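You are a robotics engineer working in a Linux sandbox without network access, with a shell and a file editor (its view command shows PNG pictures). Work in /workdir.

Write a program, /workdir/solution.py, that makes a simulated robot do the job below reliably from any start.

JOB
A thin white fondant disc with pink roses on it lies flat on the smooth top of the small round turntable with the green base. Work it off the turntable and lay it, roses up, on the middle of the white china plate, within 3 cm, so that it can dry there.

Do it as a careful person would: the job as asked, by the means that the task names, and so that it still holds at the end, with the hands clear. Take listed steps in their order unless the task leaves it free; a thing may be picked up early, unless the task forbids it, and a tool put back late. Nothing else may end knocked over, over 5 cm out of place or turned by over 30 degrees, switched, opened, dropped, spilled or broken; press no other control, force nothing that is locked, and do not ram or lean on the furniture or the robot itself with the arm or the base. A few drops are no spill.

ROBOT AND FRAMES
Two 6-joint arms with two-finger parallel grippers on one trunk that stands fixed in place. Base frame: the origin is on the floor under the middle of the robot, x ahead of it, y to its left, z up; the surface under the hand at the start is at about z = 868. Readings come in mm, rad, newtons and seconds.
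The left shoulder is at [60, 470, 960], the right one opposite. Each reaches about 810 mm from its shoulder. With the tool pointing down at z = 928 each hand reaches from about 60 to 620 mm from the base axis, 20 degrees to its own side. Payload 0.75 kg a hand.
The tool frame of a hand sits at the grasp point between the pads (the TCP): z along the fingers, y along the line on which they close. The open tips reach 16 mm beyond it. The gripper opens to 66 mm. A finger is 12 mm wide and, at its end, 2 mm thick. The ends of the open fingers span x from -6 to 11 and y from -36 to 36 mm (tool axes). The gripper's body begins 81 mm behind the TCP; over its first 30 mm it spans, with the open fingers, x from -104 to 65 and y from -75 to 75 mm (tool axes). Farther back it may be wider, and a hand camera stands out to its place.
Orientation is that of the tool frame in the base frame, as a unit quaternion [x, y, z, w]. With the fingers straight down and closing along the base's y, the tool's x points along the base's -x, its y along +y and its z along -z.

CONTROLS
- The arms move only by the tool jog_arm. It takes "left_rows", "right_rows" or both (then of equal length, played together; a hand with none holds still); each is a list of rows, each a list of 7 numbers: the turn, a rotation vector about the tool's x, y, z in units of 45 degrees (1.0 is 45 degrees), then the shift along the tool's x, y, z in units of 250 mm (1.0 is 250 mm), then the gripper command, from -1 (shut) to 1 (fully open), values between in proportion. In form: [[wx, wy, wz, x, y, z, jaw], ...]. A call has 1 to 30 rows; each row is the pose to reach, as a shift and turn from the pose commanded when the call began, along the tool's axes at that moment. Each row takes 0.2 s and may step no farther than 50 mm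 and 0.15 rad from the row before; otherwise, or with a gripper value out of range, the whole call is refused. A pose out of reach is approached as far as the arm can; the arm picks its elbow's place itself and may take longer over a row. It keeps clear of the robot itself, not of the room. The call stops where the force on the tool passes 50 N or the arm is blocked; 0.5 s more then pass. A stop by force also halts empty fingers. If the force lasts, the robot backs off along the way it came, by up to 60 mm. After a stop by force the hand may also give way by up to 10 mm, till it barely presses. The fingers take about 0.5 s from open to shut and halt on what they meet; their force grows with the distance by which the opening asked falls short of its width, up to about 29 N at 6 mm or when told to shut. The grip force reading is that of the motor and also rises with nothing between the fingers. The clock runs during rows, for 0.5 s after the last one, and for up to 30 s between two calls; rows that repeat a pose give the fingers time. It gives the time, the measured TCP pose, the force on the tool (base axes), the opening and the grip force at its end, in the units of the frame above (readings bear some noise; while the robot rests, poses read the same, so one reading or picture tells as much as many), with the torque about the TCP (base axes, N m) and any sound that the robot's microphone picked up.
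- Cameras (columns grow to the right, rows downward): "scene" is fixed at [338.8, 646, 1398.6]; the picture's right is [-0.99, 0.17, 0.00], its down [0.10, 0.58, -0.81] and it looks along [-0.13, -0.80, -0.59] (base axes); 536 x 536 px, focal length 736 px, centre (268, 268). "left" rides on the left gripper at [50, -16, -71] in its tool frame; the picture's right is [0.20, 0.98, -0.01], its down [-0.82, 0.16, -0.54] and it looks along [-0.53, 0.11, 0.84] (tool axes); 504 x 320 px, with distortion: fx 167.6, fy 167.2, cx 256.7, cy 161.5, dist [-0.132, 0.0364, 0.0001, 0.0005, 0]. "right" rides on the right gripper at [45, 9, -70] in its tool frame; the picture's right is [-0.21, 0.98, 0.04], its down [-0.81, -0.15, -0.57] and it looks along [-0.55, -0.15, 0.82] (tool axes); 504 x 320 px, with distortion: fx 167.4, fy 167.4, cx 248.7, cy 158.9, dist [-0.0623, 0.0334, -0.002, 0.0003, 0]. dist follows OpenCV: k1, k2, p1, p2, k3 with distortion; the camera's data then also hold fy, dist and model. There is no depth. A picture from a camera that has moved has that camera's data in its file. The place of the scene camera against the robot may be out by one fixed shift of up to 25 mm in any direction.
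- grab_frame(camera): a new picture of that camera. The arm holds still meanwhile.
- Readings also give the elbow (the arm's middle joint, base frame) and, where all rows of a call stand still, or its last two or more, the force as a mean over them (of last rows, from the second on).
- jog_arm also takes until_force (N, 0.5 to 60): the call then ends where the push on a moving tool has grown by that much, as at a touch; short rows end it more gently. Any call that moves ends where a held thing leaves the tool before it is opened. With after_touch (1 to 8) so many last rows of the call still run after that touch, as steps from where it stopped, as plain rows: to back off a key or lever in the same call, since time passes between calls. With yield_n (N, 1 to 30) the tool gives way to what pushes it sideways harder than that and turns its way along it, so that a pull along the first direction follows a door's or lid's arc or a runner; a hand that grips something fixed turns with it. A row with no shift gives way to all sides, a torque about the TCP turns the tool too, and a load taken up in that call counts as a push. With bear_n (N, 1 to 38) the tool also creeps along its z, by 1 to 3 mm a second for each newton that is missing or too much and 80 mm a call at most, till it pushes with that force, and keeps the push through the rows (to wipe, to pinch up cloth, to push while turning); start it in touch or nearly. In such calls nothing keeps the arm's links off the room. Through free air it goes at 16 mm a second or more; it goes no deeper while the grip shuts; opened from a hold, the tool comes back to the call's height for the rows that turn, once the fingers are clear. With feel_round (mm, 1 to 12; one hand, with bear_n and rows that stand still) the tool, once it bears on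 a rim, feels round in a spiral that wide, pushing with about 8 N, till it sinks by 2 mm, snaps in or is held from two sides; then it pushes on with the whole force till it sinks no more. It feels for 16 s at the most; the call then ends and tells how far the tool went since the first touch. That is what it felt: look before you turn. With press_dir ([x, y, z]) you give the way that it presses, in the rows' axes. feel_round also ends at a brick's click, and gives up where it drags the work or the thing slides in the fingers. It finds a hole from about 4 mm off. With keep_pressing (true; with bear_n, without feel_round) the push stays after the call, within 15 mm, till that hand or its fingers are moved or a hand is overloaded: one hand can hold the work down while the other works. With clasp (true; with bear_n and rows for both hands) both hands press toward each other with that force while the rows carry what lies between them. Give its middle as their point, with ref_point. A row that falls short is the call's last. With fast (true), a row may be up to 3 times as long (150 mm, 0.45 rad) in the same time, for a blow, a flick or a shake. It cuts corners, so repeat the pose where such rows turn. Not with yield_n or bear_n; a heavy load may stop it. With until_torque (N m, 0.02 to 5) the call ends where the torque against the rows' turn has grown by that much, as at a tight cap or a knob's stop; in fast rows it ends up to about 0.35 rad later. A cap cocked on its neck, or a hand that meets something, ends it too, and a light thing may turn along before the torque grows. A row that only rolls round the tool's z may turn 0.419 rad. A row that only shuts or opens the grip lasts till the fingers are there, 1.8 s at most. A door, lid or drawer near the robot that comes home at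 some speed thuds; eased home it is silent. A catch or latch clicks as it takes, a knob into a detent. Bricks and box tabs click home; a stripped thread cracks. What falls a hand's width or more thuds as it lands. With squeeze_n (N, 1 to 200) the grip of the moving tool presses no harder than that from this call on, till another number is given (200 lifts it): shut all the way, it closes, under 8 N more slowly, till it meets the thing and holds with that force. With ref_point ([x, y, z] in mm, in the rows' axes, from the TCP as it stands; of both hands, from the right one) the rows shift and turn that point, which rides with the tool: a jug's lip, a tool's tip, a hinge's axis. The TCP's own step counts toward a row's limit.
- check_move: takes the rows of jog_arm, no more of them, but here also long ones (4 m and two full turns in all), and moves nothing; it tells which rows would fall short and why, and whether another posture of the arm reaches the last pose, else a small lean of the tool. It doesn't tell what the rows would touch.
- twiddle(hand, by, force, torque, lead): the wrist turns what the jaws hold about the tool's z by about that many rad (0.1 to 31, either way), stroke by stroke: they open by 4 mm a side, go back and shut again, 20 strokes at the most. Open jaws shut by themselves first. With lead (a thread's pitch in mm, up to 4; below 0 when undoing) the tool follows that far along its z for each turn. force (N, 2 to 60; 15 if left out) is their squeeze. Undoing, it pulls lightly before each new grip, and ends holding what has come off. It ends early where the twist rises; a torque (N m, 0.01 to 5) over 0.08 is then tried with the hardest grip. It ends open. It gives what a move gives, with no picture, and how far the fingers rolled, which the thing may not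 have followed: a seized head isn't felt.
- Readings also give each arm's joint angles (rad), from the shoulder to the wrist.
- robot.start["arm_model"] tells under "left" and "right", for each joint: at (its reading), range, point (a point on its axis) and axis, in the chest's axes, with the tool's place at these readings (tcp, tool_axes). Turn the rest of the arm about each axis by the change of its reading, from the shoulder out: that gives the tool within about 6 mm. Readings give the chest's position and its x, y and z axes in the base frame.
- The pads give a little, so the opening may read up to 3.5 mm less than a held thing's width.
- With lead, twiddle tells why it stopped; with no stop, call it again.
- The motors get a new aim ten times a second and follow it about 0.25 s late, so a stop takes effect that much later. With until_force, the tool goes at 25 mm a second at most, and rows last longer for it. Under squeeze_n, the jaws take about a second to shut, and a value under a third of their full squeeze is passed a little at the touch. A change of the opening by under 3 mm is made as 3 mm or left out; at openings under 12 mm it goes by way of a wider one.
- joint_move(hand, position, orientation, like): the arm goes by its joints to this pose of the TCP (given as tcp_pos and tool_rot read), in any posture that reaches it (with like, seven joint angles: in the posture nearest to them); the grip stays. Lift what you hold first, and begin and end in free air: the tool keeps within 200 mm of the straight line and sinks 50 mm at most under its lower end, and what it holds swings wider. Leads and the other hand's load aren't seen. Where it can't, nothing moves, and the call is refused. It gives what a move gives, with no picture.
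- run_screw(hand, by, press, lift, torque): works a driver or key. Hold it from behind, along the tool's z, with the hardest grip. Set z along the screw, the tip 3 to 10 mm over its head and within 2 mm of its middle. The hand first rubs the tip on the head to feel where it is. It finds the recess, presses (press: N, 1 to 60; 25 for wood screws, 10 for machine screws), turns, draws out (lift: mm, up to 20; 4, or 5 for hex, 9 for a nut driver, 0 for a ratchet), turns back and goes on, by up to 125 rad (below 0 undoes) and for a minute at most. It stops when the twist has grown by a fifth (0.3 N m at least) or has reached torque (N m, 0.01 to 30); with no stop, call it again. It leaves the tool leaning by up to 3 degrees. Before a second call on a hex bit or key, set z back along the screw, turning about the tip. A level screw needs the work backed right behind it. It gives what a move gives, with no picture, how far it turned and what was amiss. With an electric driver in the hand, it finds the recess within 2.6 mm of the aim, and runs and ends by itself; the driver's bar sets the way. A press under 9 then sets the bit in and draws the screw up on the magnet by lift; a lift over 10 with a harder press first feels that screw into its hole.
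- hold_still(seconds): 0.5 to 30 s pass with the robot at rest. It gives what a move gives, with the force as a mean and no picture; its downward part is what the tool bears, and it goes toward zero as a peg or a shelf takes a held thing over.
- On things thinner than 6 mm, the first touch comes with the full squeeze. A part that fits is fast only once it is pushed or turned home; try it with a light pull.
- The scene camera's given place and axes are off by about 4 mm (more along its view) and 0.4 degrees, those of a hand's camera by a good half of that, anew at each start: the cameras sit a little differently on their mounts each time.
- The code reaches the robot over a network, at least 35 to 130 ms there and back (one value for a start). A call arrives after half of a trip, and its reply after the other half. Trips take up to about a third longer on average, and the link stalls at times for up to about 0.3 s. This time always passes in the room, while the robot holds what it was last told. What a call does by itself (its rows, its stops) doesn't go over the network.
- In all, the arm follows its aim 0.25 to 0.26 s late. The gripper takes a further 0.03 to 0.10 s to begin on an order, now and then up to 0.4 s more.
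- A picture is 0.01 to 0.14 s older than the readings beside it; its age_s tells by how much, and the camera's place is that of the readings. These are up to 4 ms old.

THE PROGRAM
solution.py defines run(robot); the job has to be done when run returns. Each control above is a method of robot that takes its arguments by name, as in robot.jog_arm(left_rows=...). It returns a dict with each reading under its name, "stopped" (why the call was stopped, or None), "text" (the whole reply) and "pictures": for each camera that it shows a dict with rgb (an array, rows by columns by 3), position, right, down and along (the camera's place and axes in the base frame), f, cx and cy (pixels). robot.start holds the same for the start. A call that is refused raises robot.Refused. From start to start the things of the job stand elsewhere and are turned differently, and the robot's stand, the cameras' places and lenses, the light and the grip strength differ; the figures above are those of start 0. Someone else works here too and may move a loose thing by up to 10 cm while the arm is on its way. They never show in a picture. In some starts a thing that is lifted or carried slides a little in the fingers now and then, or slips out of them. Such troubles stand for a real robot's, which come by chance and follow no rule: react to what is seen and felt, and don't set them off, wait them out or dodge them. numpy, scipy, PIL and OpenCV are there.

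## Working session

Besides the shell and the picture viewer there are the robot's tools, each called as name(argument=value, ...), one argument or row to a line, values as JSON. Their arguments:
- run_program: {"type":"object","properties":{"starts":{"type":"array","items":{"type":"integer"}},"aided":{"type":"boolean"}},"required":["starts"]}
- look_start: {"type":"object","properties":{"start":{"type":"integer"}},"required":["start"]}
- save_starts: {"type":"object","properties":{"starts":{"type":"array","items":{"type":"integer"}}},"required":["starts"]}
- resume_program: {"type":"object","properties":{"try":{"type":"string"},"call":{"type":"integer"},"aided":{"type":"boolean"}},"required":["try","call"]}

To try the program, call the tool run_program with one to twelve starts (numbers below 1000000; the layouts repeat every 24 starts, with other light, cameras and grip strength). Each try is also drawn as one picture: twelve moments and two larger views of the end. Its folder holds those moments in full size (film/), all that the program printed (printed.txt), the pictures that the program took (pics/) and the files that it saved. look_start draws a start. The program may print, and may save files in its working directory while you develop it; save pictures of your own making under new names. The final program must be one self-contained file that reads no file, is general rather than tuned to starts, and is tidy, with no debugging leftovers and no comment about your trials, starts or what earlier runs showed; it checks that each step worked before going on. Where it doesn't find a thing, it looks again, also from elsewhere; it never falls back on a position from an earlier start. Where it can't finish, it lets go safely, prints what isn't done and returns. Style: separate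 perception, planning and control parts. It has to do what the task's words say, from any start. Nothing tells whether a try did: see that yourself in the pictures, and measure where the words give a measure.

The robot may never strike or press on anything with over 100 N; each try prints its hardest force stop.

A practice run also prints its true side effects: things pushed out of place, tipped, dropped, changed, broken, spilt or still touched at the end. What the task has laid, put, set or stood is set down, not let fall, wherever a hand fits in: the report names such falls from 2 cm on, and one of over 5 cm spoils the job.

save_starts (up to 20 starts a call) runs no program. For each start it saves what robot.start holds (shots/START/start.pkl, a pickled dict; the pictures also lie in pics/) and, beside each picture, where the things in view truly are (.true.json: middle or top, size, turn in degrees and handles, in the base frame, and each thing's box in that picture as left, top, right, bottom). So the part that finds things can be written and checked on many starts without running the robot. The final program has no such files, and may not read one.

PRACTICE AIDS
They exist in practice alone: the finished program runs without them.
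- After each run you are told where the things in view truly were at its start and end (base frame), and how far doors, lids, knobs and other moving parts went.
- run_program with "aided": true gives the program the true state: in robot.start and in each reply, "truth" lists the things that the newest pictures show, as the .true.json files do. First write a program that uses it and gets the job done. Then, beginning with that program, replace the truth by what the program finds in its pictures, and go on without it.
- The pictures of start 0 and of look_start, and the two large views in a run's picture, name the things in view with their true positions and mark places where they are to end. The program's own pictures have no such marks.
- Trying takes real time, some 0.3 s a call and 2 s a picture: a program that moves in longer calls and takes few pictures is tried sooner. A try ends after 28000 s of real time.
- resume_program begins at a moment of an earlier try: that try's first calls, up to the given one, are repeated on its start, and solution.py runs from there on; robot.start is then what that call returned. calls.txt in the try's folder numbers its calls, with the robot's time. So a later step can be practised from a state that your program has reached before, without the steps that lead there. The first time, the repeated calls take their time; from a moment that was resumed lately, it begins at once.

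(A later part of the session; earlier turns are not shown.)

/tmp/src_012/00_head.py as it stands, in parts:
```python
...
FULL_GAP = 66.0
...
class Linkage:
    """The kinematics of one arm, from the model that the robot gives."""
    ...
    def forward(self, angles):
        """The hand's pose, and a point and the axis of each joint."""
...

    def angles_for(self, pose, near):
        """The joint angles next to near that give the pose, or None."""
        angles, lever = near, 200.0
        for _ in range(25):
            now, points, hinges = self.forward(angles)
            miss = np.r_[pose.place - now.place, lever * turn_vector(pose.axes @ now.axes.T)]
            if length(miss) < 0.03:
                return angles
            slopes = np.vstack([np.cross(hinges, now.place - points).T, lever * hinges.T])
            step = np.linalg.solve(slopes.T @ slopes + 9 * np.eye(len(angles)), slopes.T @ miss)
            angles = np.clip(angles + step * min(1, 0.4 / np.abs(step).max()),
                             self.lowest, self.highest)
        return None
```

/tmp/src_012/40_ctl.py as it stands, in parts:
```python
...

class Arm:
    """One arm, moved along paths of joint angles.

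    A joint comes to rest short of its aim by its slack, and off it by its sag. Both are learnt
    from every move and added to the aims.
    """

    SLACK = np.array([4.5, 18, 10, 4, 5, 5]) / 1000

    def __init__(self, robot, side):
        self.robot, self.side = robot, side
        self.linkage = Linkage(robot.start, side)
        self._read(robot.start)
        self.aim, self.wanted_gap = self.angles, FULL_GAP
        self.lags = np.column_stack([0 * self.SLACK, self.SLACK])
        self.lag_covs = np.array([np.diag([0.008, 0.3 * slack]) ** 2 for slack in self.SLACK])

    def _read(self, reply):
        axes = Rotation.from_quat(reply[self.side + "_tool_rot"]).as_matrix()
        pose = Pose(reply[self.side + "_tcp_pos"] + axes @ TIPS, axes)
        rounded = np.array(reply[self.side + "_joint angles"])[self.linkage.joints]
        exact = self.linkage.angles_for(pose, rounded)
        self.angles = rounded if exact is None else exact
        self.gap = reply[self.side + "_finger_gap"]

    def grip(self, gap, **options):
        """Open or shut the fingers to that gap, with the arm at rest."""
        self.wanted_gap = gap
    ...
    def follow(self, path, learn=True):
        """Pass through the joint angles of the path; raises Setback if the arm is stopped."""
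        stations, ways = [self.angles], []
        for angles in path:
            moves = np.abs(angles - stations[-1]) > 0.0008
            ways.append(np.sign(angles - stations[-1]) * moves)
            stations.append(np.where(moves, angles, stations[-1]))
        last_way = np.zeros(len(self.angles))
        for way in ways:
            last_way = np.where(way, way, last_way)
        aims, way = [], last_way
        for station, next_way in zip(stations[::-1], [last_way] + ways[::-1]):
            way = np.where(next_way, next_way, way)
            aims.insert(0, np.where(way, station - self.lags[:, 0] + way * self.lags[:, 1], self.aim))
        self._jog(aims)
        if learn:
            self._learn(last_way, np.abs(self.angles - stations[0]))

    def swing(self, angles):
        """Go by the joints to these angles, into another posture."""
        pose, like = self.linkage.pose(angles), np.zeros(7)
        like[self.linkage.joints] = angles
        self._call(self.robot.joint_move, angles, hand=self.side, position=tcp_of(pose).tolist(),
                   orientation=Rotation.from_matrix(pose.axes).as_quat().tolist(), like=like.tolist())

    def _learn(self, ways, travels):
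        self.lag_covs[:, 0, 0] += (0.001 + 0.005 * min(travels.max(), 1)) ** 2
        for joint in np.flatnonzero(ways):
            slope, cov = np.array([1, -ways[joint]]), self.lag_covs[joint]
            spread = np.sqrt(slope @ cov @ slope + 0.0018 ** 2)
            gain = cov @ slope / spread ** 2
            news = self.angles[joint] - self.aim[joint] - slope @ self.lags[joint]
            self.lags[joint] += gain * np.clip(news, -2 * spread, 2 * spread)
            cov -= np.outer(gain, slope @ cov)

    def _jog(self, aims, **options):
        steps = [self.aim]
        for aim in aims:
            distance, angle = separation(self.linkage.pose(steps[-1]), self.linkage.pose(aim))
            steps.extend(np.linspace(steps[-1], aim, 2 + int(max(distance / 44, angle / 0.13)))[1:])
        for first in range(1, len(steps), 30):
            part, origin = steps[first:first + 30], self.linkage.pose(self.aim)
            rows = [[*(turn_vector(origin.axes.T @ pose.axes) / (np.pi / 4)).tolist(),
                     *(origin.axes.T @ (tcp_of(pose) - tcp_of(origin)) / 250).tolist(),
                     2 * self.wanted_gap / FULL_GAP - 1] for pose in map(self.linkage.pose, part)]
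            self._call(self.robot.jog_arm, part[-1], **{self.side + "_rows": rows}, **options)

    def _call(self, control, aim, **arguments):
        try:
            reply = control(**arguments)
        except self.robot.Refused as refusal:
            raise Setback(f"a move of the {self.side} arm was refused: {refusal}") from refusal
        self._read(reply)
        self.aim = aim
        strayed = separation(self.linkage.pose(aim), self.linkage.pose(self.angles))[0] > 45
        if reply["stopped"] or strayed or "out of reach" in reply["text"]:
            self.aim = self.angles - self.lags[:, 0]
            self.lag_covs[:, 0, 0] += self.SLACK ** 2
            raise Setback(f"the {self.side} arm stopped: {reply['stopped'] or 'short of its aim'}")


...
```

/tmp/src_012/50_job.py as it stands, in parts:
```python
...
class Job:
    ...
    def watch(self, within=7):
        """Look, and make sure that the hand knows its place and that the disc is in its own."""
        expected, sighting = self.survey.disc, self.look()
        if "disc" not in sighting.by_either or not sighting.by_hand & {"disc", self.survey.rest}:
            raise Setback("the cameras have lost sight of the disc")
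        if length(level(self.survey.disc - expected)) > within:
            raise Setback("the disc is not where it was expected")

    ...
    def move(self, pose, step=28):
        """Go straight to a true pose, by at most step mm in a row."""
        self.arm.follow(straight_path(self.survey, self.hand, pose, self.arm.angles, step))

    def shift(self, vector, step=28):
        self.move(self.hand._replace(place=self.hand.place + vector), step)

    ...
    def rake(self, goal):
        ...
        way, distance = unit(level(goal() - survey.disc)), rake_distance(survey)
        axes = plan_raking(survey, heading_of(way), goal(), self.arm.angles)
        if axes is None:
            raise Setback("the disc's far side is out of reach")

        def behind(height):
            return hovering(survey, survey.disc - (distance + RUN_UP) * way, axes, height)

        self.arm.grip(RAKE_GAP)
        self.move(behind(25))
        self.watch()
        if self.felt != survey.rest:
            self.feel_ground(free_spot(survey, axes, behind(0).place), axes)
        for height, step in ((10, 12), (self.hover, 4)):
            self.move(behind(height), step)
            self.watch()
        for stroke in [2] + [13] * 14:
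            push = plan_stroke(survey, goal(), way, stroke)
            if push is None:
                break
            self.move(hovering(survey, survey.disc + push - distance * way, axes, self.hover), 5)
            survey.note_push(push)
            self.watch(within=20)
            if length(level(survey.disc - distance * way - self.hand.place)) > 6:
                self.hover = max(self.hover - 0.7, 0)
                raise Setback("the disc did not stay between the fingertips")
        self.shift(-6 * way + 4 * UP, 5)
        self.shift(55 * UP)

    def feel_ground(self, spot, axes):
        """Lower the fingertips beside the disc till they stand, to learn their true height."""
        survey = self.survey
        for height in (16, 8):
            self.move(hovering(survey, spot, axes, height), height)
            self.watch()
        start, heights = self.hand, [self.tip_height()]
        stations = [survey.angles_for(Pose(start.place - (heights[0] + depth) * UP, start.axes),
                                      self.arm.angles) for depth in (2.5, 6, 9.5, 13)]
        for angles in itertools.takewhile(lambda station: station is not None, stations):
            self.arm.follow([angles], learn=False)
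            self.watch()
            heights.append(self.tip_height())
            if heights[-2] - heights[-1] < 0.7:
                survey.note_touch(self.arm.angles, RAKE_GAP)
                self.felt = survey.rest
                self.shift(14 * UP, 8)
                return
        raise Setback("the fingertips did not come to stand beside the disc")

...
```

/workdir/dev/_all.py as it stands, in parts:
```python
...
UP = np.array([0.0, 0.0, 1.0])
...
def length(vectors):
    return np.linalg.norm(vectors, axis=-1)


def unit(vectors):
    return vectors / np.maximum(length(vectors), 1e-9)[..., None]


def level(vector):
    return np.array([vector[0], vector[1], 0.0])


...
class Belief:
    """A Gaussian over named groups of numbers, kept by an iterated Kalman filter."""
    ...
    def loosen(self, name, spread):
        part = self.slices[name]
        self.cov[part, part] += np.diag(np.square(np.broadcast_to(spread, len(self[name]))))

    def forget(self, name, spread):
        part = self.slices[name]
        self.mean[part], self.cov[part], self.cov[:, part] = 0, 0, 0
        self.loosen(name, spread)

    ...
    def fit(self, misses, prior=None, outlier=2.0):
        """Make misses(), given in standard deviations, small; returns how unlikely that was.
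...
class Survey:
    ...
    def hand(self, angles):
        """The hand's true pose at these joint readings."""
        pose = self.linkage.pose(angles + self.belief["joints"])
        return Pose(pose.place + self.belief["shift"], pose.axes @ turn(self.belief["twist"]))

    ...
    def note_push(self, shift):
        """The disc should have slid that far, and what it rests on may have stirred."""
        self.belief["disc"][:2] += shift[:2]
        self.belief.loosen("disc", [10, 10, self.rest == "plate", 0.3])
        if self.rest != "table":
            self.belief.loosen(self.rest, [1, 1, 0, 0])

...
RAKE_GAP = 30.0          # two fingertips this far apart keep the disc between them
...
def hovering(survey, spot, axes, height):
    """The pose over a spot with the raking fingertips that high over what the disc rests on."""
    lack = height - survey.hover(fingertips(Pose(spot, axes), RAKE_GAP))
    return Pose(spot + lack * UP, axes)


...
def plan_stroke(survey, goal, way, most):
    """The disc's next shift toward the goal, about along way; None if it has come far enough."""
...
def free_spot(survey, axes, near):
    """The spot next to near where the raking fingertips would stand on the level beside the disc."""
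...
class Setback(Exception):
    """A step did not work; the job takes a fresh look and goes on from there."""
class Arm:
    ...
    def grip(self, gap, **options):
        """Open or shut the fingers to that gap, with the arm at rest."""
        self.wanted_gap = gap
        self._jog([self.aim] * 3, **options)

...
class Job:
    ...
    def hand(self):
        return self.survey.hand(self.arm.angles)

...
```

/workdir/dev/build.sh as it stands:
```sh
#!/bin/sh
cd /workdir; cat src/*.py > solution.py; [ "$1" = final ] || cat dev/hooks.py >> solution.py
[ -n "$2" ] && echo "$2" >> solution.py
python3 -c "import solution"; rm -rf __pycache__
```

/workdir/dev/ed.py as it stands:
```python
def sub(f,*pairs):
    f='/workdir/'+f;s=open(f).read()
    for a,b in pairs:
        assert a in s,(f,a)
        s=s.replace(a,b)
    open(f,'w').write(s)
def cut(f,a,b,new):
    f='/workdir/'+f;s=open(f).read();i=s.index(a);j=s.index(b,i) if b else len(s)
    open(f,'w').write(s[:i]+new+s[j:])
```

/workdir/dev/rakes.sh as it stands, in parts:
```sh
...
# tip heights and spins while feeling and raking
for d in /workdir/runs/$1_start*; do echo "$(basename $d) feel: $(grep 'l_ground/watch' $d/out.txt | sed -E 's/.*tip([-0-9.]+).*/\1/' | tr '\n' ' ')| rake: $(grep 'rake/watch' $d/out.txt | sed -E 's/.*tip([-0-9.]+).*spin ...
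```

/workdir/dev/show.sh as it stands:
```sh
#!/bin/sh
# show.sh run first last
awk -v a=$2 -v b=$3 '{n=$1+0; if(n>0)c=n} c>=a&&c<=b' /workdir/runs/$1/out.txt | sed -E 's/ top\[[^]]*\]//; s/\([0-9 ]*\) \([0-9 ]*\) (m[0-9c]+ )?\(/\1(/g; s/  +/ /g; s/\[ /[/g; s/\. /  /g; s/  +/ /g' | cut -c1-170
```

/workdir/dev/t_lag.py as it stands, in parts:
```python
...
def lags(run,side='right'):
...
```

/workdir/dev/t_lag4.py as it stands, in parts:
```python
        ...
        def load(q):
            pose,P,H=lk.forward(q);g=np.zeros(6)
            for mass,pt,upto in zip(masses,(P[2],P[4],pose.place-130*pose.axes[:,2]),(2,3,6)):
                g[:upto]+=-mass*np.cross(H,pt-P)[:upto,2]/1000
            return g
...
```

```bash
cd /workdir/dev && export OMP_NUM_THREADS=1 && python3 - <<'EOF'
from ed import *
sub('src/00_head.py',('''    def angles_for(self, pose, near):
        """The joint angles next to near that give the pose, or None."""''','''    def loads(self, angles):
        """The moments of the arm's weight about its joints; about 1 at a shoulder half stretched."""
        _, points, hinges = self.forward(angles)
        order = np.arange(len(points))
        return sum(weight * (order < joint) * np.cross(points[joint] - points, hinges)[:, 2]
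                   for joint, weight in ((2, 0.002), (4, 0.0016)))

    def angles_for(self, pose, near):
        """The joint angles next to near that give the pose, or None."""'''))
cut('src/40_ctl.py','class Arm:','    def _read','''class Arm:
    """One arm, moved along paths of joint angles.

    A joint comes to rest short of its aim by its slack, and under it by its sag; both grow with its
    load. They are learnt from every move, as is the offset of the aim that the motors hold.
    """

    SAG = np.array([0, 17, 12, 0, 0, 0]) / 1000
    SLACK, SLACK_PER_LOAD = np.array([2.8, 8, 3, 2, 4, 3.5]) / 1000, 0.011
    OFFSET_SPREAD = np.array([3, 3, 4, 0.008, 0.008, 0.008])

    def __init__(self, robot, side):
        self.robot, self.side = robot, side
        self.linkage = Linkage(robot.start, side)
        self.belief = Belief(sag=(self.SAG, [0.003] * 6), slack=(self.SLACK, 0.6 * self.SLACK),
                             offset=(0, self.OFFSET_SPREAD))
        self._read(robot.start)
        self.aim, self.wanted_gap = self.angles - 0.6 * self._lags(self.angles, 0), FULL_GAP

''')
sub('src/40_ctl.py',('station - self.lags[:, 0] + way * self.lags[:, 1]','station - self._lags(station, way)'),
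 ('self._learn(last_way, np.abs(self.angles - stations[0]))','self._learn(last_way * (last_way * (self.angles - stations[0]) > 0.002))'),
 ('''like=like.tolist())
''','''like=like.tolist())
        self.belief.forget("offset", 0.3 * self.OFFSET_SPREAD)
'''),
 ('''            self.aim = self.angles - self.lags[:, 0]
            self.lag_covs[:, 0, 0] += self.SLACK ** 2
''','''            self.aim = self.angles - self._lags(self.angles, 0)
            self.belief.forget("offset", 3 * self.OFFSET_SPREAD)
'''))
cut('src/40_ctl.py','    def _learn','    def _jog','''    def _lags(self, angles, ways):
        """How far the joints rest from their aims after they have turned these ways."""
        loads = self.linkage.loads(angles)
        slacks = self.belief["slack"] + self.SLACK_PER_LOAD * np.abs(loads)
        return self.belief["sag"] * loads - ways * slacks

    def _learn(self, ways):
        """Learn from where the joints that have turned these ways have come to rest."""
        _, points, hinges = self.linkage.forward(self.aim)
        slopes = np.hstack([np.cross(hinges, self.linkage.hand.place - points), hinges]).T

        def aim():
            return self.aim + np.linalg.solve(slopes, self.belief["offset"])

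        self.belief.loosen("offset", 0.06 * self.OFFSET_SPREAD)
        self.belief.fit(lambda: ways * (aim() + self._lags(self.angles, ways) - self.angles) / 0.0025)
        self.aim = aim()
        self.belief["offset"][:] = 0

''')
EOF
grep -rh '!!' /workdir/runs/*/out.txt | sort | uniq -c | sort -rn | head; grep -h -i "stopped" /workdir/runs/*/out.txt | head -5
```

```text
(no output)
```

```bash
cd /workdir && sed -n 1,125p src/40_ctl.py && grep -n "def loads" -A8 src/00_head.py
```

```text
# ---------------------------------------------------------------------------
# Control
# ---------------------------------------------------------------------------

class Setback(Exception):
    """A step did not work; the job takes a fresh look and goes on from there."""


class Arm:
    """One arm, moved along paths of joint angles.

    A joint comes to rest short of its aim by its slack, and under it by its sag; both grow with its
    load. They are learnt from every move, as is the offset of the aim that the motors hold.
    """

    SAG = np.array([0, 17, 12, 0, 0, 0]) / 1000
    SLACK, SLACK_PER_LOAD = np.array([2.8, 8, 3, 2, 4, 3.5]) / 1000, 0.011
    OFFSET_SPREAD = np.array([3, 3, 4, 0.008, 0.008, 0.008])

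    def __init__(self, robot, side):
        self.robot, self.side = robot, side
        self.linkage = Linkage(robot.start, side)
        self.belief = Belief(sag=(self.SAG, [0.003] * 6), slack=(self.SLACK, 0.6 * self.SLACK),
                             offset=(0, self.OFFSET_SPREAD))
        self._read(robot.start)
        self.aim, self.wanted_gap = self.angles - 0.6 * self._lags(self.angles, 0), FULL_GAP

    def _read(self, reply):
        axes = Rotation.from_quat(reply[self.side + "_tool_rot"]).as_matrix()
        pose = Pose(reply[self.side + "_tcp_pos"] + axes @ TIPS, axes)
        rounded = np.array(reply[self.side + "_joint angles"])[self.linkage.joints]
        exact = self.linkage.angles_for(pose, rounded)
        self.angles = rounded if exact is None else exact
        self.gap = reply[self.side + "_finger_gap"]

    def grip(self, gap, **options):
        """Open or shut the fingers to that gap, with the arm at rest."""
        self.wanted_gap = gap
        self._jog([self.aim] * 3, **options)

    def follow(self, path, learn=True):
        """Pass through the joint angles of the path; raises Setback if the arm is stopped."""
        stations, ways = [self.angles], []
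        for angles in path:
            moves = np.abs(angles - stations[-1]) > 0.0008
            ways.append(np.sign(angles - stations[-1]) * moves)
            stations.append(np.where(moves, angles, stations[-1]))
        last_way = np.zeros(len(self.angles))
        for way in ways:
            last_way = np.where(way, way, last_way)
        aims, way = [], last_way
        for station, next_way in zip(stations[::-1], [last_way] + ways[::-1]):
            way = np.where(next_way, next_way, way)
            aims.insert(0, np.where(way, station - self._lags(station, way), self.aim))
        self._jog(aims)
        if learn:
            self._learn(last_way * (last_way * (self.angles - stations[0]) > 0.002))

    def swing(self, angles):
        """Go by the joints to these angles, into another posture."""
        pose, like = self.linkage.pose(angles), np.zeros(7)
        like[self.linkage.joints] = angles
        self._call(self.robot.joint_move, angles, hand=self.side, position=tcp_of(pose).tolist(),
                   orientation=Rotation.from_matrix(pose.axes).as_quat().tolist(), like=like.tolist())
        self.belief.forget("offset", 0.3 * self.OFFSET_SPREAD)

    def _lags(self, angles, ways):
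        """How far the joints rest from their aims after they have turned these ways."""
        loads = self.linkage.loads(angles)
        slacks = self.belief["slack"] + self.SLACK_PER_LOAD * np.abs(loads)
        return self.belief["sag"] * loads - ways * slacks

    def _learn(self, ways):
        """Learn from where the joints that have turned these ways have come to rest."""
        _, points, hinges = self.linkage.forward(self.aim)
        slopes = np.hstack([np.cross(hinges, self.linkage.hand.place - points), hinges]).T

        def aim():
            return self.aim + np.linalg.solve(slopes, self.belief["offset"])

        self.belief.loosen("offset", 0.06 * self.OFFSET_SPREAD)
        self.belief.fit(lambda: ways * (aim() + self._lags(self.angles, ways) - self.angles) / 0.0025)
        self.aim = aim()
        self.belief["offset"][:] = 0

    def _jog(self, aims, **options):
        steps = [self.aim]
        for aim in aims:
            distance, angle = separation(self.linkage.pose(steps[-1]), self.linkage.pose(aim))
            steps.extend(np.linspace(steps[-1], aim, 2 + int(max(distance / 44, angle / 0.13)))[1:])
        for first in range(1, len(steps), 30):
            part, origin = steps[first:first + 30], self.linkage.pose(self.aim)
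            rows = [[*(turn_vector(origin.axes.T @ pose.axes) / (np.pi / 4)).tolist(),
                     *(origin.axes.T @ (tcp_of(pose) - tcp_of(origin)) / 250).tolist(),
                     2 * self.wanted_gap / FULL_GAP - 1] for pose in map(self.linkage.pose, part)]
            self._call(self.robot.jog_arm, part[-1], **{self.side + "_rows": rows}, **options)

    def _call(self, control, aim, **arguments):
        try:
            reply = control(**arguments)
        except self.robot.Refused as refusal:
            raise Setback(f"a move of the {self.side} arm was refused: {refusal}") from refusal
        self._read(reply)
        self.aim = aim
        strayed = separation(self.linkage.pose(aim), self.linkage.pose(self.angles))[0] > 45
        if reply["stopped"] or strayed or "out of reach" in reply["text"]:
            self.aim = self.angles - self._lags(self.angles, 0)
            self.belief.forget("offset", 3 * self.OFFSET_SPREAD)
            raise Setback(f"the {self.side} arm stopped: {reply['stopped'] or 'short of its aim'}")


def tcp_of(pose):
    return pose.place - pose.axes @ TIPS


def straight_path(model, start, end, angles, step):
    """Joint angles along the straight way between two poses, in steps that shorten at its end."""
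    distance, angle = separation(start, end)
    count = int(np.pi / 2 * max(distance, 250 * angle) / step) + 1
    path = []
    for share in np.sin(np.pi / 2 * np.arange(1, count + 1) / count):
        angles = model.angles_for(between(start, end, share), angles)
        if angles is None:
            raise Setback("a pose is out of the arm's reach")
        path.append(angles)
149:    def loads(self, angles):
150-        """The moments of the arm's weight about its joints; about 1 at a shoulder half stretched."""
151-        _, points, hinges = self.forward(angles)
152-        order = np.arange(len(points))
153-        return sum(weight * (order < joint) * np.cross(points[joint] - points, hinges)[:, 2]
154-                   for joint, weight in ((2, 0.002), (4, 0.0016)))
155-
156-    def angles_for(self, pose, near):
157-        """The joint angles next to near that give the pose, or None."""
```

```bash
cd /workdir/dev && export OMP_NUM_THREADS=1 && python3 - <<'EOF'
from ed import *
cut('src/50_job.py','''        self.arm.grip(RAKE_GAP)
        self.move(behind(25))''','''    def feel_ground''','''        self.arm.grip(RAKE_GAP)
        if self.felt != survey.rest:
            self.feel_ground(free_spot(survey, axes, behind(0).place), axes)
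        for height, step in ((22, 24), (9, 12), (self.hover, 4)):
            self.move(behind(height), step)
            self.watch()
        for most in [2] + [13] * 14:
            push = plan_stroke(survey, goal(), way, most)
            if push is None:
                break
            self.stroke(push, distance * way, axes)
        self.shift(-6 * way + 4 * UP, 5)
        self.shift(55 * UP)

    def stroke(self, push, lead, axes):
        """Push the disc, whose middle lies by lead ahead of the fingertips, and see that it slid."""
        survey = self.survey
        aim = survey.disc + push
        self.move(hovering(survey, aim - lead, axes, self.hover), 5)
        survey.note_push(push)
        self.watch(within=20)
        if (length(level(survey.disc - lead - self.hand.place)) > 6
                or (aim - survey.disc) @ unit(push) > 2 + 0.6 * length(push)):
            self.hover = max(self.hover - 0.7, 0)
            raise Setback("the disc did not go along with the fingertips")

''')
sub('src/50_job.py',('''        for height in (16, 8):
            self.move(hovering(survey, spot, axes, height), height)''','''        for height in (24, 8):
            self.move(hovering(survey, spot, axes, height), height)'''),('self.shift(14 * UP, 8)','self.shift(20 * UP, 10)'))
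EOF
sed -i "s/grep 'rake\/watch'/grep -E '(rake|stroke)\/watch'/" rakes.sh; cat rakes.sh; ./build.sh dev
```

```text
#!/bin/sh
# tip heights and spins while feeling and raking
for d in /workdir/runs/$1_start*; do echo "$(basename $d) feel: $(grep 'l_ground/watch' $d/out.txt | sed -E 's/.*tip([-0-9.]+).*/\1/' | tr '\n' ' ')| rake: $(grep -E '(rake|stroke)/watch' $d/out.txt | sed -E 's/.*tip([-0-9.]+).*spin ([-0-9]+).*/\1(\2)/; s/.*tip([-0-9.]+).*/\1/' | tr '\n' ' ')" | cut -c1-260; done
```

run_program(
  starts=[4,5,9,11,13,14,16,17],
  aided=true,
)

```text
start 4: the program ran to its end; ended at 119 s after 105 calls; force stops 0; side effects: none; picture: runs/013_start4/film.png
truly, at the start (base frame, mm): pink rose topper middle [403.0, -96.0, 1011.0], turned -86.0 degrees; side plate middle [384.0, 175.0, 965.0], turned -31.0 degrees; turntable plate middle [421.0, -76.0, 1003.0], turned to -0.0 degrees (shut 0.0, open 360.0); icing turntable middle [421.0, -76.0, 975.0], turned -93.0 degrees; washing-up liquid middle [537.0, 432.0, 1078.0], turned 56.0 degrees; part-painted topper middle [642.0, 190.0, 956.0], turned -110.0 degrees; green liner brush middle [629.0, -213.0, 958.0], turned 180.0 degrees; purple paintbrush middle [676.0, 61.0, 958.0], turned -60.0 degrees; orange wash brush middle [632.0, -261.0, 958.0], turned 176.0 degrees
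truly, at the end (base frame, mm): pink rose topper middle [388.0, 176.0, 963.0], turned -45.0 degrees; side plate middle [384.0, 175.0, 965.0], turned -31.0 degrees; turntable plate middle [421.0, -76.0, 1003.0], turned to -0.3 degrees (shut 0.0, open 360.0); icing turntable middle [421.0, -76.0, 975.0], turned -93.0 degrees; part-painted topper middle [642.0, 190.0, 956.0], turned -110.0 degrees; purple paintbrush middle [676.0, 61.0, 958.0], turned -60.0 degrees; washing-up liquid middle [537.0, 432.0, 1078.0], turned 56.0 degrees; plain topper middle [755.0, 119.0, 956.0], turned -124.0 degrees
truly, parts that move: turntable plate turns from 0 (shut) to 360 (open) degrees: -0 at the start, -0.3 to 1.7 on the way, -0.3 at the end
Setback: the disc is not where it was expected
The disc lies on the middle of the plate.

start 5: the program ran to its end; ended at 117 s after 102 calls; force stops 0; side effects: none; picture: runs/013_start5/film.png
truly, at the start (base frame, mm): pink rose topper middle [525.0, -65.0, 979.0], turned -157.0 degrees; side plate middle [480.0, 136.0, 934.0], turned 107.0 degrees; turntable plate middle [504.0, -92.0, 971.0], turned to 0.0 degrees (shut 0.0, open 360.0); cupcake middle [649.0, -603.0, 955.0]; icing turntable middle [504.0, -92.0, 943.0], turned -94.0 degrees; cupcake middle [649.0, -510.0, 955.0]; cake board middle [698.0, -559.0, 925.0], turned -91.0 degrees; washing-up liquid middle [655.0, 256.0, 1043.0], turned -82.0 degrees
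truly, at the end (base frame, mm): pink rose topper middle [482.0, 131.0, 932.0], turned -123.0 degrees; side plate middle [480.0, 136.0, 934.0], turned 107.0 degrees; turntable plate middle [505.0, -91.0, 971.0], turned to 9.4 degrees (shut 0.0, open 360.0); icing turntable middle [505.0, -91.0, 943.0], turned -94.0 degrees; washing-up liquid middle [655.0, 256.0, 1043.0], turned -82.0 degrees; part-painted topper middle [728.0, 157.0, 925.0], turned -78.0 degrees; purple paintbrush middle [751.0, 39.0, 927.0], turned -60.0 degrees; plain topper middle [808.0, 92.0, 925.0], turned -139.0 degrees; green liner brush middle [704.0, -224.0, 927.0], turned 179.0 degrees; paint palette middle [825.0, 256.0, 931.0], turned -84.0 degrees; orange wash brush middle [707.0, -271.0, 927.0], turned 175.0 degrees; gold dust pan middle [858.0, -61.0, 930.0], turned -46.0 degrees
truly, parts that move: turntable plate turns from 0 (shut) to 360 (open) degrees: 0 at the start, 0 to 9.4 on the way, 9.4 at the end
The disc lies on the middle of the plate.

start 9: the program ran to its end; ended at 96 s after 89 calls; force stops 0; side effects: none; picture: runs/013_start9/film.png
truly, at the start (base frame, mm): pink rose topper middle [367.0, -111.0, 918.0], turned -61.0 degrees; side plate middle [414.0, 166.0, 879.0], turned 19.0 degrees; turntable plate middle [382.0, -81.0, 911.0], turned to 0.0 degrees (shut 0.0, open 360.0); icing turntable middle [382.0, -81.0, 887.0], turned -93.0 degrees; green liner brush middle [590.0, -217.0, 873.0], turned 180.0 degrees; orange wash brush middle [593.0, -266.0, 873.0], turned 176.0 degrees; part-painted topper middle [620.0, 172.0, 871.0], turned -82.0 degrees; purple paintbrush middle [637.0, 56.0, 873.0], turned -60.0 degrees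; washing-up liquid middle [591.0, 399.0, 983.0], turned -75.0 degrees; gold dust pan middle [704.0, -137.0, 875.0], turned -140.0 degrees; plain topper middle [705.0, 111.0, 871.0], turned -78.0 degrees
truly, at the end (base frame, mm): pink rose topper middle [420.0, 165.0, 877.0], turned -18.0 degrees; side plate middle [414.0, 166.0, 879.0], turned 19.0 degrees; turntable plate middle [382.0, -81.0, 911.0], turned to -8.3 degrees (shut 0.0, open 360.0); icing turntable middle [382.0, -81.0, 887.0], turned -93.0 degrees; part-painted topper middle [620.0, 172.0, 871.0], turned -82.0 degrees; purple paintbrush middle [637.0, 56.0, 873.0], turned -60.0 degrees; plain topper middle [705.0, 111.0, 871.0], turned -78.0 degrees; washing-up liquid middle [591.0, 399.0, 983.0], turned -75.0 degrees; green liner brush middle [590.0, -217.0, 873.0], turned 180.0 degrees; paint palette middle [736.0, 267.0, 876.0], turned -90.0 degrees; gold dust pan middle [704.0, -137.0, 875.0], turned -140.0 degrees; pink lid middle [799.0, 111.0, 903.0], turned -90.0 degrees; gel colour pot middle [799.0, 111.0, 887.0], turned -90.0 degrees; green lid middle [809.0, 24.0, 903.0], turned -94.0 degrees; gel colour pot middle [809.0, 24.0, 887.0], turned -94.0 degrees
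truly, parts that move: turntable plate turns from 0 (shut) to 360 (open) degrees: 0 at the start, -8.3 to 2.5 on the way, -8.3 at the end
The disc lies on the middle of the plate.

start 11: the program ran to its end; ended at 113 s after 92 calls; force stops 0; side effects: none; picture: runs/013_start11/film.png
truly, at the start (base frame, mm): pink rose topper middle [475.0, -79.0, 823.0], turned 1.0 degrees; side plate middle [427.0, 159.0, 788.0], turned 19.0 degrees; turntable plate middle [501.0, -48.0, 816.0], turned to 0.0 degrees (shut 0.0, open 360.0); icing turntable middle [501.0, -48.0, 795.0], turned -84.0 degrees; part-painted topper middle [623.0, 205.0, 781.0], turned -122.0 degrees; washing-up liquid middle [679.0, -50.0, 880.0], turned -121.0 degrees; purple paintbrush middle [703.0, 109.0, 782.0], turned -50.0 degrees; green liner brush middle [702.0, -136.0, 782.0], turned -171.0 degrees; paint palette middle [729.0, 303.0, 785.0], turned -75.0 degrees; orange wash brush middle [712.0, -178.0, 782.0], turned -175.0 degrees; plain topper middle [760.0, 123.0, 781.0], turned -125.0 degrees
truly, at the end (base frame, mm): pink rose topper middle [431.0, 161.0, 786.0], turned 32.0 degrees; side plate middle [427.0, 159.0, 788.0], turned 19.0 degrees; turntable plate middle [501.0, -48.0, 816.0], turned to 9.8 degrees (shut 0.0, open 360.0); icing turntable middle [501.0, -48.0, 795.0], turned -84.0 degrees; part-painted topper middle [623.0, 205.0, 781.0], turned -122.0 degrees; washing-up liquid middle [679.0, -50.0, 880.0], turned -121.0 degrees; purple paintbrush middle [703.0, 109.0, 782.0], turned -50.0 degrees; plain topper middle [760.0, 123.0, 781.0], turned -125.0 degrees; green liner brush middle [702.0, -136.0, 782.0], turned -171.0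 degrees; paint palette middle [729.0, 303.0, 785.0], turned -75.0 degrees; orange wash brush middle [712.0, -178.0, 782.0], turned -175.0 degrees; gold dust pan middle [808.0, 41.0, 784.0], turned -81.0 degrees; pink lid middle [821.0, 201.0, 809.0], turned -71.0 degrees; gel colour pot middle [821.0, 201.0, 795.0], turned -71.0 degrees
truly, parts that move: turntable plate turns from 0 (shut) to 360 (open) degrees: 0 at the start, 0 to 9.9 on the way, 9.8 at the end
The disc lies on the middle of the plate.

start 13: the program ran to its end; ended at 112 s after 106 calls; force stops 0; side effects: none; picture: runs/013_start13/film.png
truly, at the start (base frame, mm): pink rose topper middle [426.0, -156.0, 815.0], turned -108.0 degrees; side plate middle [443.0, 61.0, 779.0], turned 112.0 degrees; turntable plate middle [450.0, -174.0, 809.0], turned to 0.0 degrees (shut 0.0, open 360.0); icing turntable middle [450.0, -174.0, 787.0], turned -84.0 degrees; washing-up liquid middle [653.0, -169.0, 870.0], turned 160.0 degrees; part-painted topper middle [614.0, 78.0, 772.0], turned -68.0 degrees; green liner brush middle [646.0, -261.0, 774.0], turned -171.0 degrees; paint palette middle [657.0, 185.0, 777.0], turned -93.0 degrees; purple paintbrush middle [648.0, -22.0, 774.0], turned -51.0 degrees; plain topper middle [684.0, 44.0, 772.0], turned -36.0 degrees; orange wash brush middle [655.0, -302.0, 774.0], turned -175.0 degrees; fondant lump middle [570.0, 377.0, 780.0]
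truly, at the end (base frame, mm): pink rose topper middle [447.0, 60.0, 778.0], turned -92.0 degrees; side plate middle [443.0, 61.0, 779.0], turned 112.0 degrees; turntable plate middle [450.0, -174.0, 809.0], turned to 3.9 degrees (shut 0.0, open 360.0); icing turntable middle [450.0, -174.0, 787.0], turned -84.0 degrees; part-painted topper middle [614.0, 78.0, 772.0], turned -68.0 degrees; plain topper middle [684.0, 44.0, 772.0], turned -36.0 degrees; paint palette middle [657.0, 185.0, 777.0], turned -93.0 degrees; washing-up liquid middle [653.0, -169.0, 870.0], turned 160.0 degrees; pink lid middle [764.0, 32.0, 800.0], turned -107.0 degrees; gel colour pot middle [764.0, 32.0, 786.0], turned -107.0 degrees; green liner brush middle [646.0, -261.0, 774.0], turned -171.0 degrees; gold dust pan middle [745.0, -115.0, 776.0], turned -92.0 degrees; fondant lump middle [570.0, 377.0, 780.0]; green lid middle [795.0, -25.0, 800.0], turned -69.0 degrees; gel colour pot middle [795.0, -25.0, 786.0], turned -69.0 degrees; orange wash brush middle [655.0, -302.0, 774.0], turned -175.0 degrees
truly, parts that move: turntable plate turns from 0 (shut) to 360 (open) degrees: 0 at the start, 0 to 3.9 on the way, 3.9 at the end
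Setback: the disc is not where it was expected
The disc lies on the middle of the plate.

start 14: the program ran to its end; ended at 91 s after 89 calls; force stops 0; side effects: none; picture: runs/013_start14/film.png
truly, at the start (base frame, mm): pink rose topper middle [463.0, -385.0, 1012.0], turned 142.0 degrees; side plate middle [427.0, -170.0, 966.0], turned 167.0 degrees; turntable plate middle [470.0, -386.0, 1004.0], turned to 0.0 degrees (shut 0.0, open 360.0); icing turntable middle [470.0, -386.0, 976.0], turned -96.0 degrees; washing-up liquid middle [429.0, -596.0, 1081.0], turned 12.0 degrees
truly, at the end (base frame, mm): pink rose topper middle [430.0, -171.0, 964.0], turned 162.0 degrees; side plate middle [427.0, -170.0, 966.0], turned 167.0 degrees; turntable plate middle [470.0, -386.0, 1004.0], turned to 4.2 degrees (shut 0.0, open 360.0); icing turntable middle [470.0, -386.0, 976.0], turned -96.0 degrees; part-painted topper middle [713.0, -152.0, 958.0], turned -93.0 degrees; bag of flour middle [678.0, -415.0, 1065.0], turned 85.0 degrees; purple paintbrush middle [724.0, -266.0, 959.0], turned -63.0 degrees; washing-up liquid middle [429.0, -596.0, 1081.0], turned 12.0 degrees; plain topper middle [786.0, -222.0, 958.0], turned -118.0 degrees
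truly, parts that move: turntable plate turns from 0 (shut) to 360 (open) degrees: 0 at the start, 0 to 4.4 on the way, 4.2 at the end; window handle turns from 0 (shut) to 90 (open) degrees: 0 at the start, 0 to 0 on the way, 0 at the end
The disc lies on the middle of the plate.

start 16: the program ran to its end; ended at 133 s after 124 calls; force stops 0; side effects: none; picture: runs/013_start16/film.png
truly, at the start (base frame, mm): pink rose topper middle [410.0, -192.0, 956.0], turned -98.0 degrees; side plate middle [408.0, 40.0, 913.0], turned -44.0 degrees; turntable plate middle [391.0, -226.0, 948.0], turned to -0.0 degrees (shut 0.0, open 360.0); icing turntable middle [391.0, -226.0, 922.0], turned -94.0 degrees; green liner brush middle [578.0, -353.0, 907.0], turned 179.0 degrees; orange wash brush middle [580.0, -397.0, 907.0], turned 175.0 degrees; purple paintbrush middle [625.0, -105.0, 907.0], turned -61.0 degrees; pink dusting brush middle [582.0, -442.0, 907.0], turned 171.0 degrees; part-painted topper middle [643.0, -35.0, 905.0], turned -94.0 degrees; plain topper middle [702.0, -122.0, 905.0], turned -97.0 degrees; gold dust pan middle [732.0, -269.0, 909.0], turned -120.0 degrees; yellow lid middle [759.0, -183.0, 938.0], turned -85.0 degrees; gel colour pot middle [759.0, -183.0, 922.0], turned -85.0 degrees
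truly, at the end (base frame, mm): pink rose topper middle [413.0, 38.0, 912.0], turned -90.0 degrees; side plate middle [408.0, 40.0, 913.0], turned -44.0 degrees; turntable plate middle [391.0, -226.0, 948.0], turned to 22.6 degrees (shut 0.0, open 360.0); icing turntable middle [391.0, -226.0, 922.0], turned -94.0 degrees; part-painted topper middle [643.0, -35.0, 905.0], turned -94.0 degrees; purple paintbrush middle [625.0, -105.0, 907.0], turned -61.0 degrees; paint palette middle [710.0, 87.0, 910.0], turned -94.0 degrees; pink lid middle [754.0, -38.0, 938.0], turned -145.0 degrees; gel colour pot middle [754.0, -38.0, 922.0], turned -145.0 degrees; fondant lump middle [619.0, 323.0, 914.0]; green liner brush middle [578.0, -353.0, 907.0], turned 179.0 degrees
truly, parts that move: turntable plate turns from 0 (shut) to 360 (open) degrees: -0 at the start, -0 to 22.6 on the way, 22.6 at the end
Setback: the disc did not go along with the fingertips
The disc lies on the middle of the plate.

start 17: the program ran to its end; ended at 99 s after 95 calls; force stops 0; side effects: none; picture: runs/013_start17/film.png
truly, at the start (base frame, mm): pink rose topper middle [420.0, -88.0, 931.0], turned -168.0 degrees; side plate middle [359.0, 132.0, 889.0], turned -7.0 degrees; turntable plate middle [405.0, -72.0, 923.0], turned to 0.0 degrees (shut 0.0, open 360.0); icing turntable middle [405.0, -72.0, 898.0], turned -84.0 degrees; green liner brush middle [607.0, -163.0, 882.0], turned -171.0 degrees; part-painted topper middle [557.0, 197.0, 881.0], turned -87.0 degrees; orange wash brush middle [616.0, -205.0, 882.0], turned -175.0 degrees; pink dusting brush middle [626.0, -248.0, 882.0], turned -179.0 degrees; purple paintbrush middle [611.0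, 84.0, 882.0], turned -51.0 degrees; plain topper middle [661.0, 142.0, 881.0], turned -119.0 degrees; paint palette middle [655.0, 318.0, 886.0], turned -127.0 degrees; cupcake middle [599.0, -431.0, 908.0]
truly, at the end (base frame, mm): pink rose topper middle [361.0, 133.0, 886.0], turned -157.0 degrees; side plate middle [359.0, 132.0, 889.0], turned -7.0 degrees; turntable plate middle [405.0, -72.0, 923.0], turned to -10.9 degrees (shut 0.0, open 360.0); icing turntable middle [405.0, -72.0, 898.0], turned -84.0 degrees; part-painted topper middle [557.0, 197.0, 881.0], turned -87.0 degrees; purple paintbrush middle [611.0, 84.0, 882.0], turned -51.0 degrees; plain topper middle [661.0, 142.0, 881.0], turned -119.0 degrees; paint palette middle [655.0, 318.0, 886.0], turned -127.0 degrees; orange wash brush middle [616.0, -205.0, 882.0], turned -175.0 degrees
truly, parts that move: turntable plate turns from 0 (shut) to 360 (open) degrees: 0 at the start, -11.5 to 2.4 on the way, -10.9 at the end
The disc lies on the middle of the plate.
```

```bash
cd /workdir/dev && ./rakes.sh 013; ./show.sh 013_start16 25 100
```

```text
013_start11 feel: 24.2 7.1 0.9 1.0 | rake: 20.3(1) 7.4(1) 0.5(1) 1.3(1) 1.5(1) 1.5(6) 1.4(7) 2.1(8) 1.8(9) 2.1(9) 
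013_start13 feel: 24.1 24.4 6.2 0.6 0.6 | rake: 22.0(3) 9.5(3) 2.1(3) 1.1(3) 1.8(3) 1.9(3) 3.3(3) 1.5(3) 1.8(3) 2.9(3) 
013_start14 feel: 24.7 8.5 0.6 0.8 | rake: 21.3(2) 9.9(2) 1.3(2) 0.2(4) 1.1(4) 1.1(4) 1.3(4) 0.8(4) 1.7(4) 
013_start16 feel: 25.2 7.5 0.0 0.2 | rake: 18.9(4) 6.4(4) 1.5(4) 3.8(4) 3.5(4) 22.2(4) 10.6(4) -0.4(4) 0.7(5) 0.4(9) 1.9(11) 1.1(14) 1.3(18) 0.9(20) 1.3(21) 0.5(22) 
013_start17 feel: 25.6 7.3 1.5 1.5 | rake: 23.1(1) 9.7(1) 1.3(1) 1.1(-1) 1.1(-4) 1.3(-6) 1.1(-7) 1.4(-8) 1.6(-9) 1.8(-10) 1.2(-11) 
013_start4 feel: 28.1 26.8 13.7 -0.6 -0.6 | rake: 21.9(1) 9.7(1) 3.2(1) 0.9(1) 0.2(0) 1.8(0) 0.4(0) 1.9(1) 2.0(0) 2.3(-0) 
013_start5 feel: 23.6 8.5 0.4 0.5 | rake: 19.1(2) 5.4(2) 4.5(2) 2.3(2) 3.0(2) 3.2(3) 3.3(3) 3.3(4) 3.0(6) 2.7(7) 3.2(8) 3.2(9) 
013_start9 feel: 25.0 7.5 -0.1 -0.3 | rake: 21.6(2) 7.9(2) 1.6(2) 1.9(-0) 2.4(-2) 2.6(-3) 2.0(-6) 1.5(-7) 1.7(-8) 
 25 look l_ground/watch dt top d [16.5 34.8] oh-11.2 tip0.2 corr [-0.5 -0.4 0.4] | m5 (72 22 0) | m10 (0 18 22) TRUE d[16 35 8.] tilt 0 spin 4.0
 26 move l_ground/shift [57.7 -6.4 21.1] err [2.2 -2.5 -3.8] gap 30.0
 27 move ng_to_rim/rake [55.1 53.4 23 ] err [-1.5 -0.8 -1.5] gap 30.0
 29 look rake/watch dt top d [16.4 34.8] oh-11.1 tip18.9 corr [0.9 -1 -1.4] | m3 (70 23 0) | m7 (0 29 25) TRUE d[17 35 8.] tilt 0 spin 4.0
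 30 move ng_to_rim/rake [54.9 53.5 10 ] err [-0.8 -0.4 -2.9] gap 30.0
 32 look rake/watch dt top d [16.3 34.8] oh-11.1 tip6.4 corr [0.1 -0.1 0.3] | mc (70 19 0) | m7 (0 25 23) TRUE d[17 35 8.] tilt 0 spin 4.0
 33 move ng_to_rim/rake [54.9 53.6 2.7] err [0.8 0.4 -0.3] gap 30.0
 35 look rake/watch dt top d [16.2 34.9] oh-11.2 tip1.5 corr [-0.1 -0.2 0.2] | mc (70 17 0) | m7 (0 22 22) TRUE d[17 35 8.] tilt 0 spin 4.0
 36 move rake/stroke [45 48.4 2.7] err [1.6 0.2 2.4] gap 30.0
 38 look stroke/watch dt top d [14.5 34.2] oh-12.5 tip3.8 corr [0 0.3 -0.2] | mc (70 22 0) | m10 (0 25 23) TRUE d[15 34 8.] tilt 0 spin 4.5
 39 move rake/stroke [34.1 41.5 2.7] err [0 0.9 2.4] gap 30.0
 41 look stroke/watch dt top d [12.9 34 ] oh-13.3 tip3.5 corr [0.3 0.5 -0.5] | (70 24 0) | m10 (0 25 37) TRUE d[14 34 8.] tilt 0 spin 4.8
Setback: the disc did not go along with the fingertips
 42 move back_off/shift [28.7 40.2 33.9] err [-0 0.5 1.1] gap 30.0
 43 move back_off/shift [28.7 40.6 65 ] err [-0.9 -0.2 1 ] gap 30.0
 45 look find_disc dt top d [13.2 33.9] oh-13.3 tip63.4 corr [-0.8 1.1 -1.5] | m5 (70 36 0) | m10 (0 40 49) TRUE d[14 34 8.] tilt 0 spin 4.8
 46 move k_around/reach [12 33.9 107.3] err [-0.8 -1.3 1.5] gap 30.0
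 48 look r>/look_around dpt top d [13.1 33.9] oh-13.4 tip107.5 corr [1.4 -0.3 -0.1] | m5 (70 39 0) | m10 (20 52 69) TRUE d[14 34 8.] tilt 0 spin 4.8
 49 move k_around/reach [22.2 33.9 58.4] err [-1.9 -1 1.9] gap 30.0
 51 look r>/look_around dpt top d [13 34.] oh-13.3 tip60.2 corr [0.3 -0.2 0.9] | m5 (70 34 0) | m10 (16 45 69) TRUE d[14 34 8.] tilt 0 spin 4.8
 plan_grasp {'raked': False} (0.85, (0, 27, -1, 1))
 plan_raking {} (array([-9 , -3.7, -2.1]), array([1.9, 0.8, -9.8]))
 52 grip 30.0 -> 30.0 0.0
 53 move ng_to_rim/rake [52.5 50.3 23 ] err [0.2 0.6 -0.3] gap 30.0
 55 look rake/watch dt top d [13 34.1] oh-13.2 tip22.2 corr [-1.7 -0.3 0.7] | m3 (70 24 0) | m9 (0 31 29) TRUE d[14 34 8.] tilt 0 spin 4.8
 56 move ng_to_rim/rake [52.5 50.3 10 ] err [1.3 1.2 1.4] gap 30.0
 58 look rake/watch dt top d [12.9 34.2] oh-13.2 tip10.6 corr [-0.2 -0.3 0.2] | m3 (70 21 0) | m7 (0 28 27) TRUE d[14 34 8.] tilt 0 spin 4.8
 59 move ng_to_rim/rake [52.4 50.4 2 ] err [1.1 0.6 -1.7] gap 30.0
 61 look rake/watch dt top d [12.8 34.2] oh-13.2 tip-0.4 corr [0.1 0.1 0.3] | mc (70 19 0) | m7 (0 20 23) TRUE d[14 34 8.] tilt 0 spin 4.8
 62 move rake/stroke [42.2 46 2 ] err [-0 0.3 0.3] gap 30.0
 64 look stroke/watch dt top d [9.6 33.2] oh-15.2 tip0.7 corr [0.8 0.2 -0.5] | mc (70 20 0) | m10 (0 23 31) TRUE d[10 32 8.] tilt 0 spin 5.5
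 65 move rake/stroke [28.9 40.6 2 ] err [0.7 -0 -0.6] gap 30.0
 67 look stroke/watch dt top d [-3.2 27.6] oh-22.0 tip0.4 corr [0.2 0.2 0.1] | mc (70 23 0) | m10 (0 25 37) TRUE d[-3 26 8.] tilt 0 spin 9.2
 68 move rake/stroke [16 35.2 2 ] err [1 -0.1 0.9] gap 30.0
 70 look stroke/watch dt top d [-15.4 22.5] oh-22.6 tip1.9 corr [0.3 0.6 0.1] | mc (72 25 0) | m10 (0 27 50) TRUE d[-15 21 8.] tilt 0 spin 11.2
 71 move rake/stroke [3.7 30.2 2 ] err [-0.1 0.4 0.4] gap 30.0
 73 look stroke/watch dt top d [-28.9 17.2] oh-16.2 tip1.1 corr [0.7 -0.1 -0.3] | mc (72 27 0) | m10 (0 29 54) TRUE d[-29 15 8.] tilt 0 spin 14.4
 74 move rake/stroke [-9.7 24.7 2 ] err [1.1 -0.8 0.3] gap 30.0
 76 look stroke/watch dt top d [-40.9 10.5] oh-7.6 tip1.3 corr [0.3 -0.2 0.1] | mc (72 26 0) | m10 (0 32 43) TRUE d[-41 9 8.] tilt 0 spin 18.0
 77 move rake/stroke [-22.3 19.5 2 ] err [0.1 -0.1 -0.5] gap 30.0
 79 look stroke/watch dt top d [-54.9 5.6] oh5.4 tip0.9 corr [0.2 -0.4 0.4] | mc (72 21 0) | m10 (0 32 32) TRUE d[-55 4 8.] tilt 0 spin 20.8
 80 move rake/stroke [-34.9 14.3 2 ] err [0.3 0.3 0.2] gap 30.0
 82 look stroke/watch dt top d [-67.1 1.1] oh17.3 tip1.3 corr [0.5 -0.3 0.1] | mc (72 20 0) | m10 (0 33 40) TRUE d[-68 0 8.] tilt 0 spin 21.7
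 83 move rake/stroke [-38.6 12.8 2 ] err [-0.8 -0.4 -0.4] gap 30.0
 85 look stroke/watch dt top d [-72.3 -0.9] oh22.5 tip0.5 corr [0.2 -0 -0 ] | (72 22 0) | m10 (0 31 42) TRUE d[-73 -2 8.] tilt 0 spin 22.6
 86 move rake/shift [-33.5 14.7 5.5] err [-0.7 1.6 -0.1] gap 30.0
 87 move rake/shift [-34.3 16.3 60.4] err [1.3 -2.1 -0.2] gap 30.0
 89 look take/watch dpt top d [-72.3 -1.9] oh22.5 tip58.5 corr [-1.1 -0.1 -0.7] | m5 (71 27 0) | m8 (18 43 74) TRUE d[-73 -2 8.] tilt 0 spin 22.6
 plan_grasp {'raked': True} (0.0, (1, 27, -1, 1))
 90 move take/reach [-99.2 -2.5 96.8] err [-0.7 -0.9 -1.1] gap 30.0
 91 grip 34.0 -> 34.0 0.1
 93 look take dpt top d [-72.7 -1.8] oh22.9 tip86.4 corr [2.7 1.7 4.5] | m5 (72 26 0) | m8 (22 27 59) TRUE d[-73 -2 8.] tilt 0 spin 22.6
 94 move take [-110.5 -2.8 46.8] err [0.7 -1.5 -0.9] gap 34.0
 96 look take dpt top d [-72.6 -1.8] oh22.8 tip33.5 corr [-0.5 0.9 2 ] | m5 (72 26 0) | m4 (35 46 48) TRUE d[-73 -2 8.] tilt 0 spin 22.6
 97 move take [-110.5 -2.8 7.8] err [-1.1 -0.3 -1.1] gap 34.0
 99 look take dpt top d [-72.6 -1.8] oh22.7 tip-7.6 corr [-0.2 0.7 0 ] | m5 (72 26 0) | m5 (38 35 11) TRUE d[-73 -2 8.] tilt 0 spin 22.6
100 move take [-84.5 -2.1 1.8] err [0.6 0.5 -0.4] gap 34.0
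```

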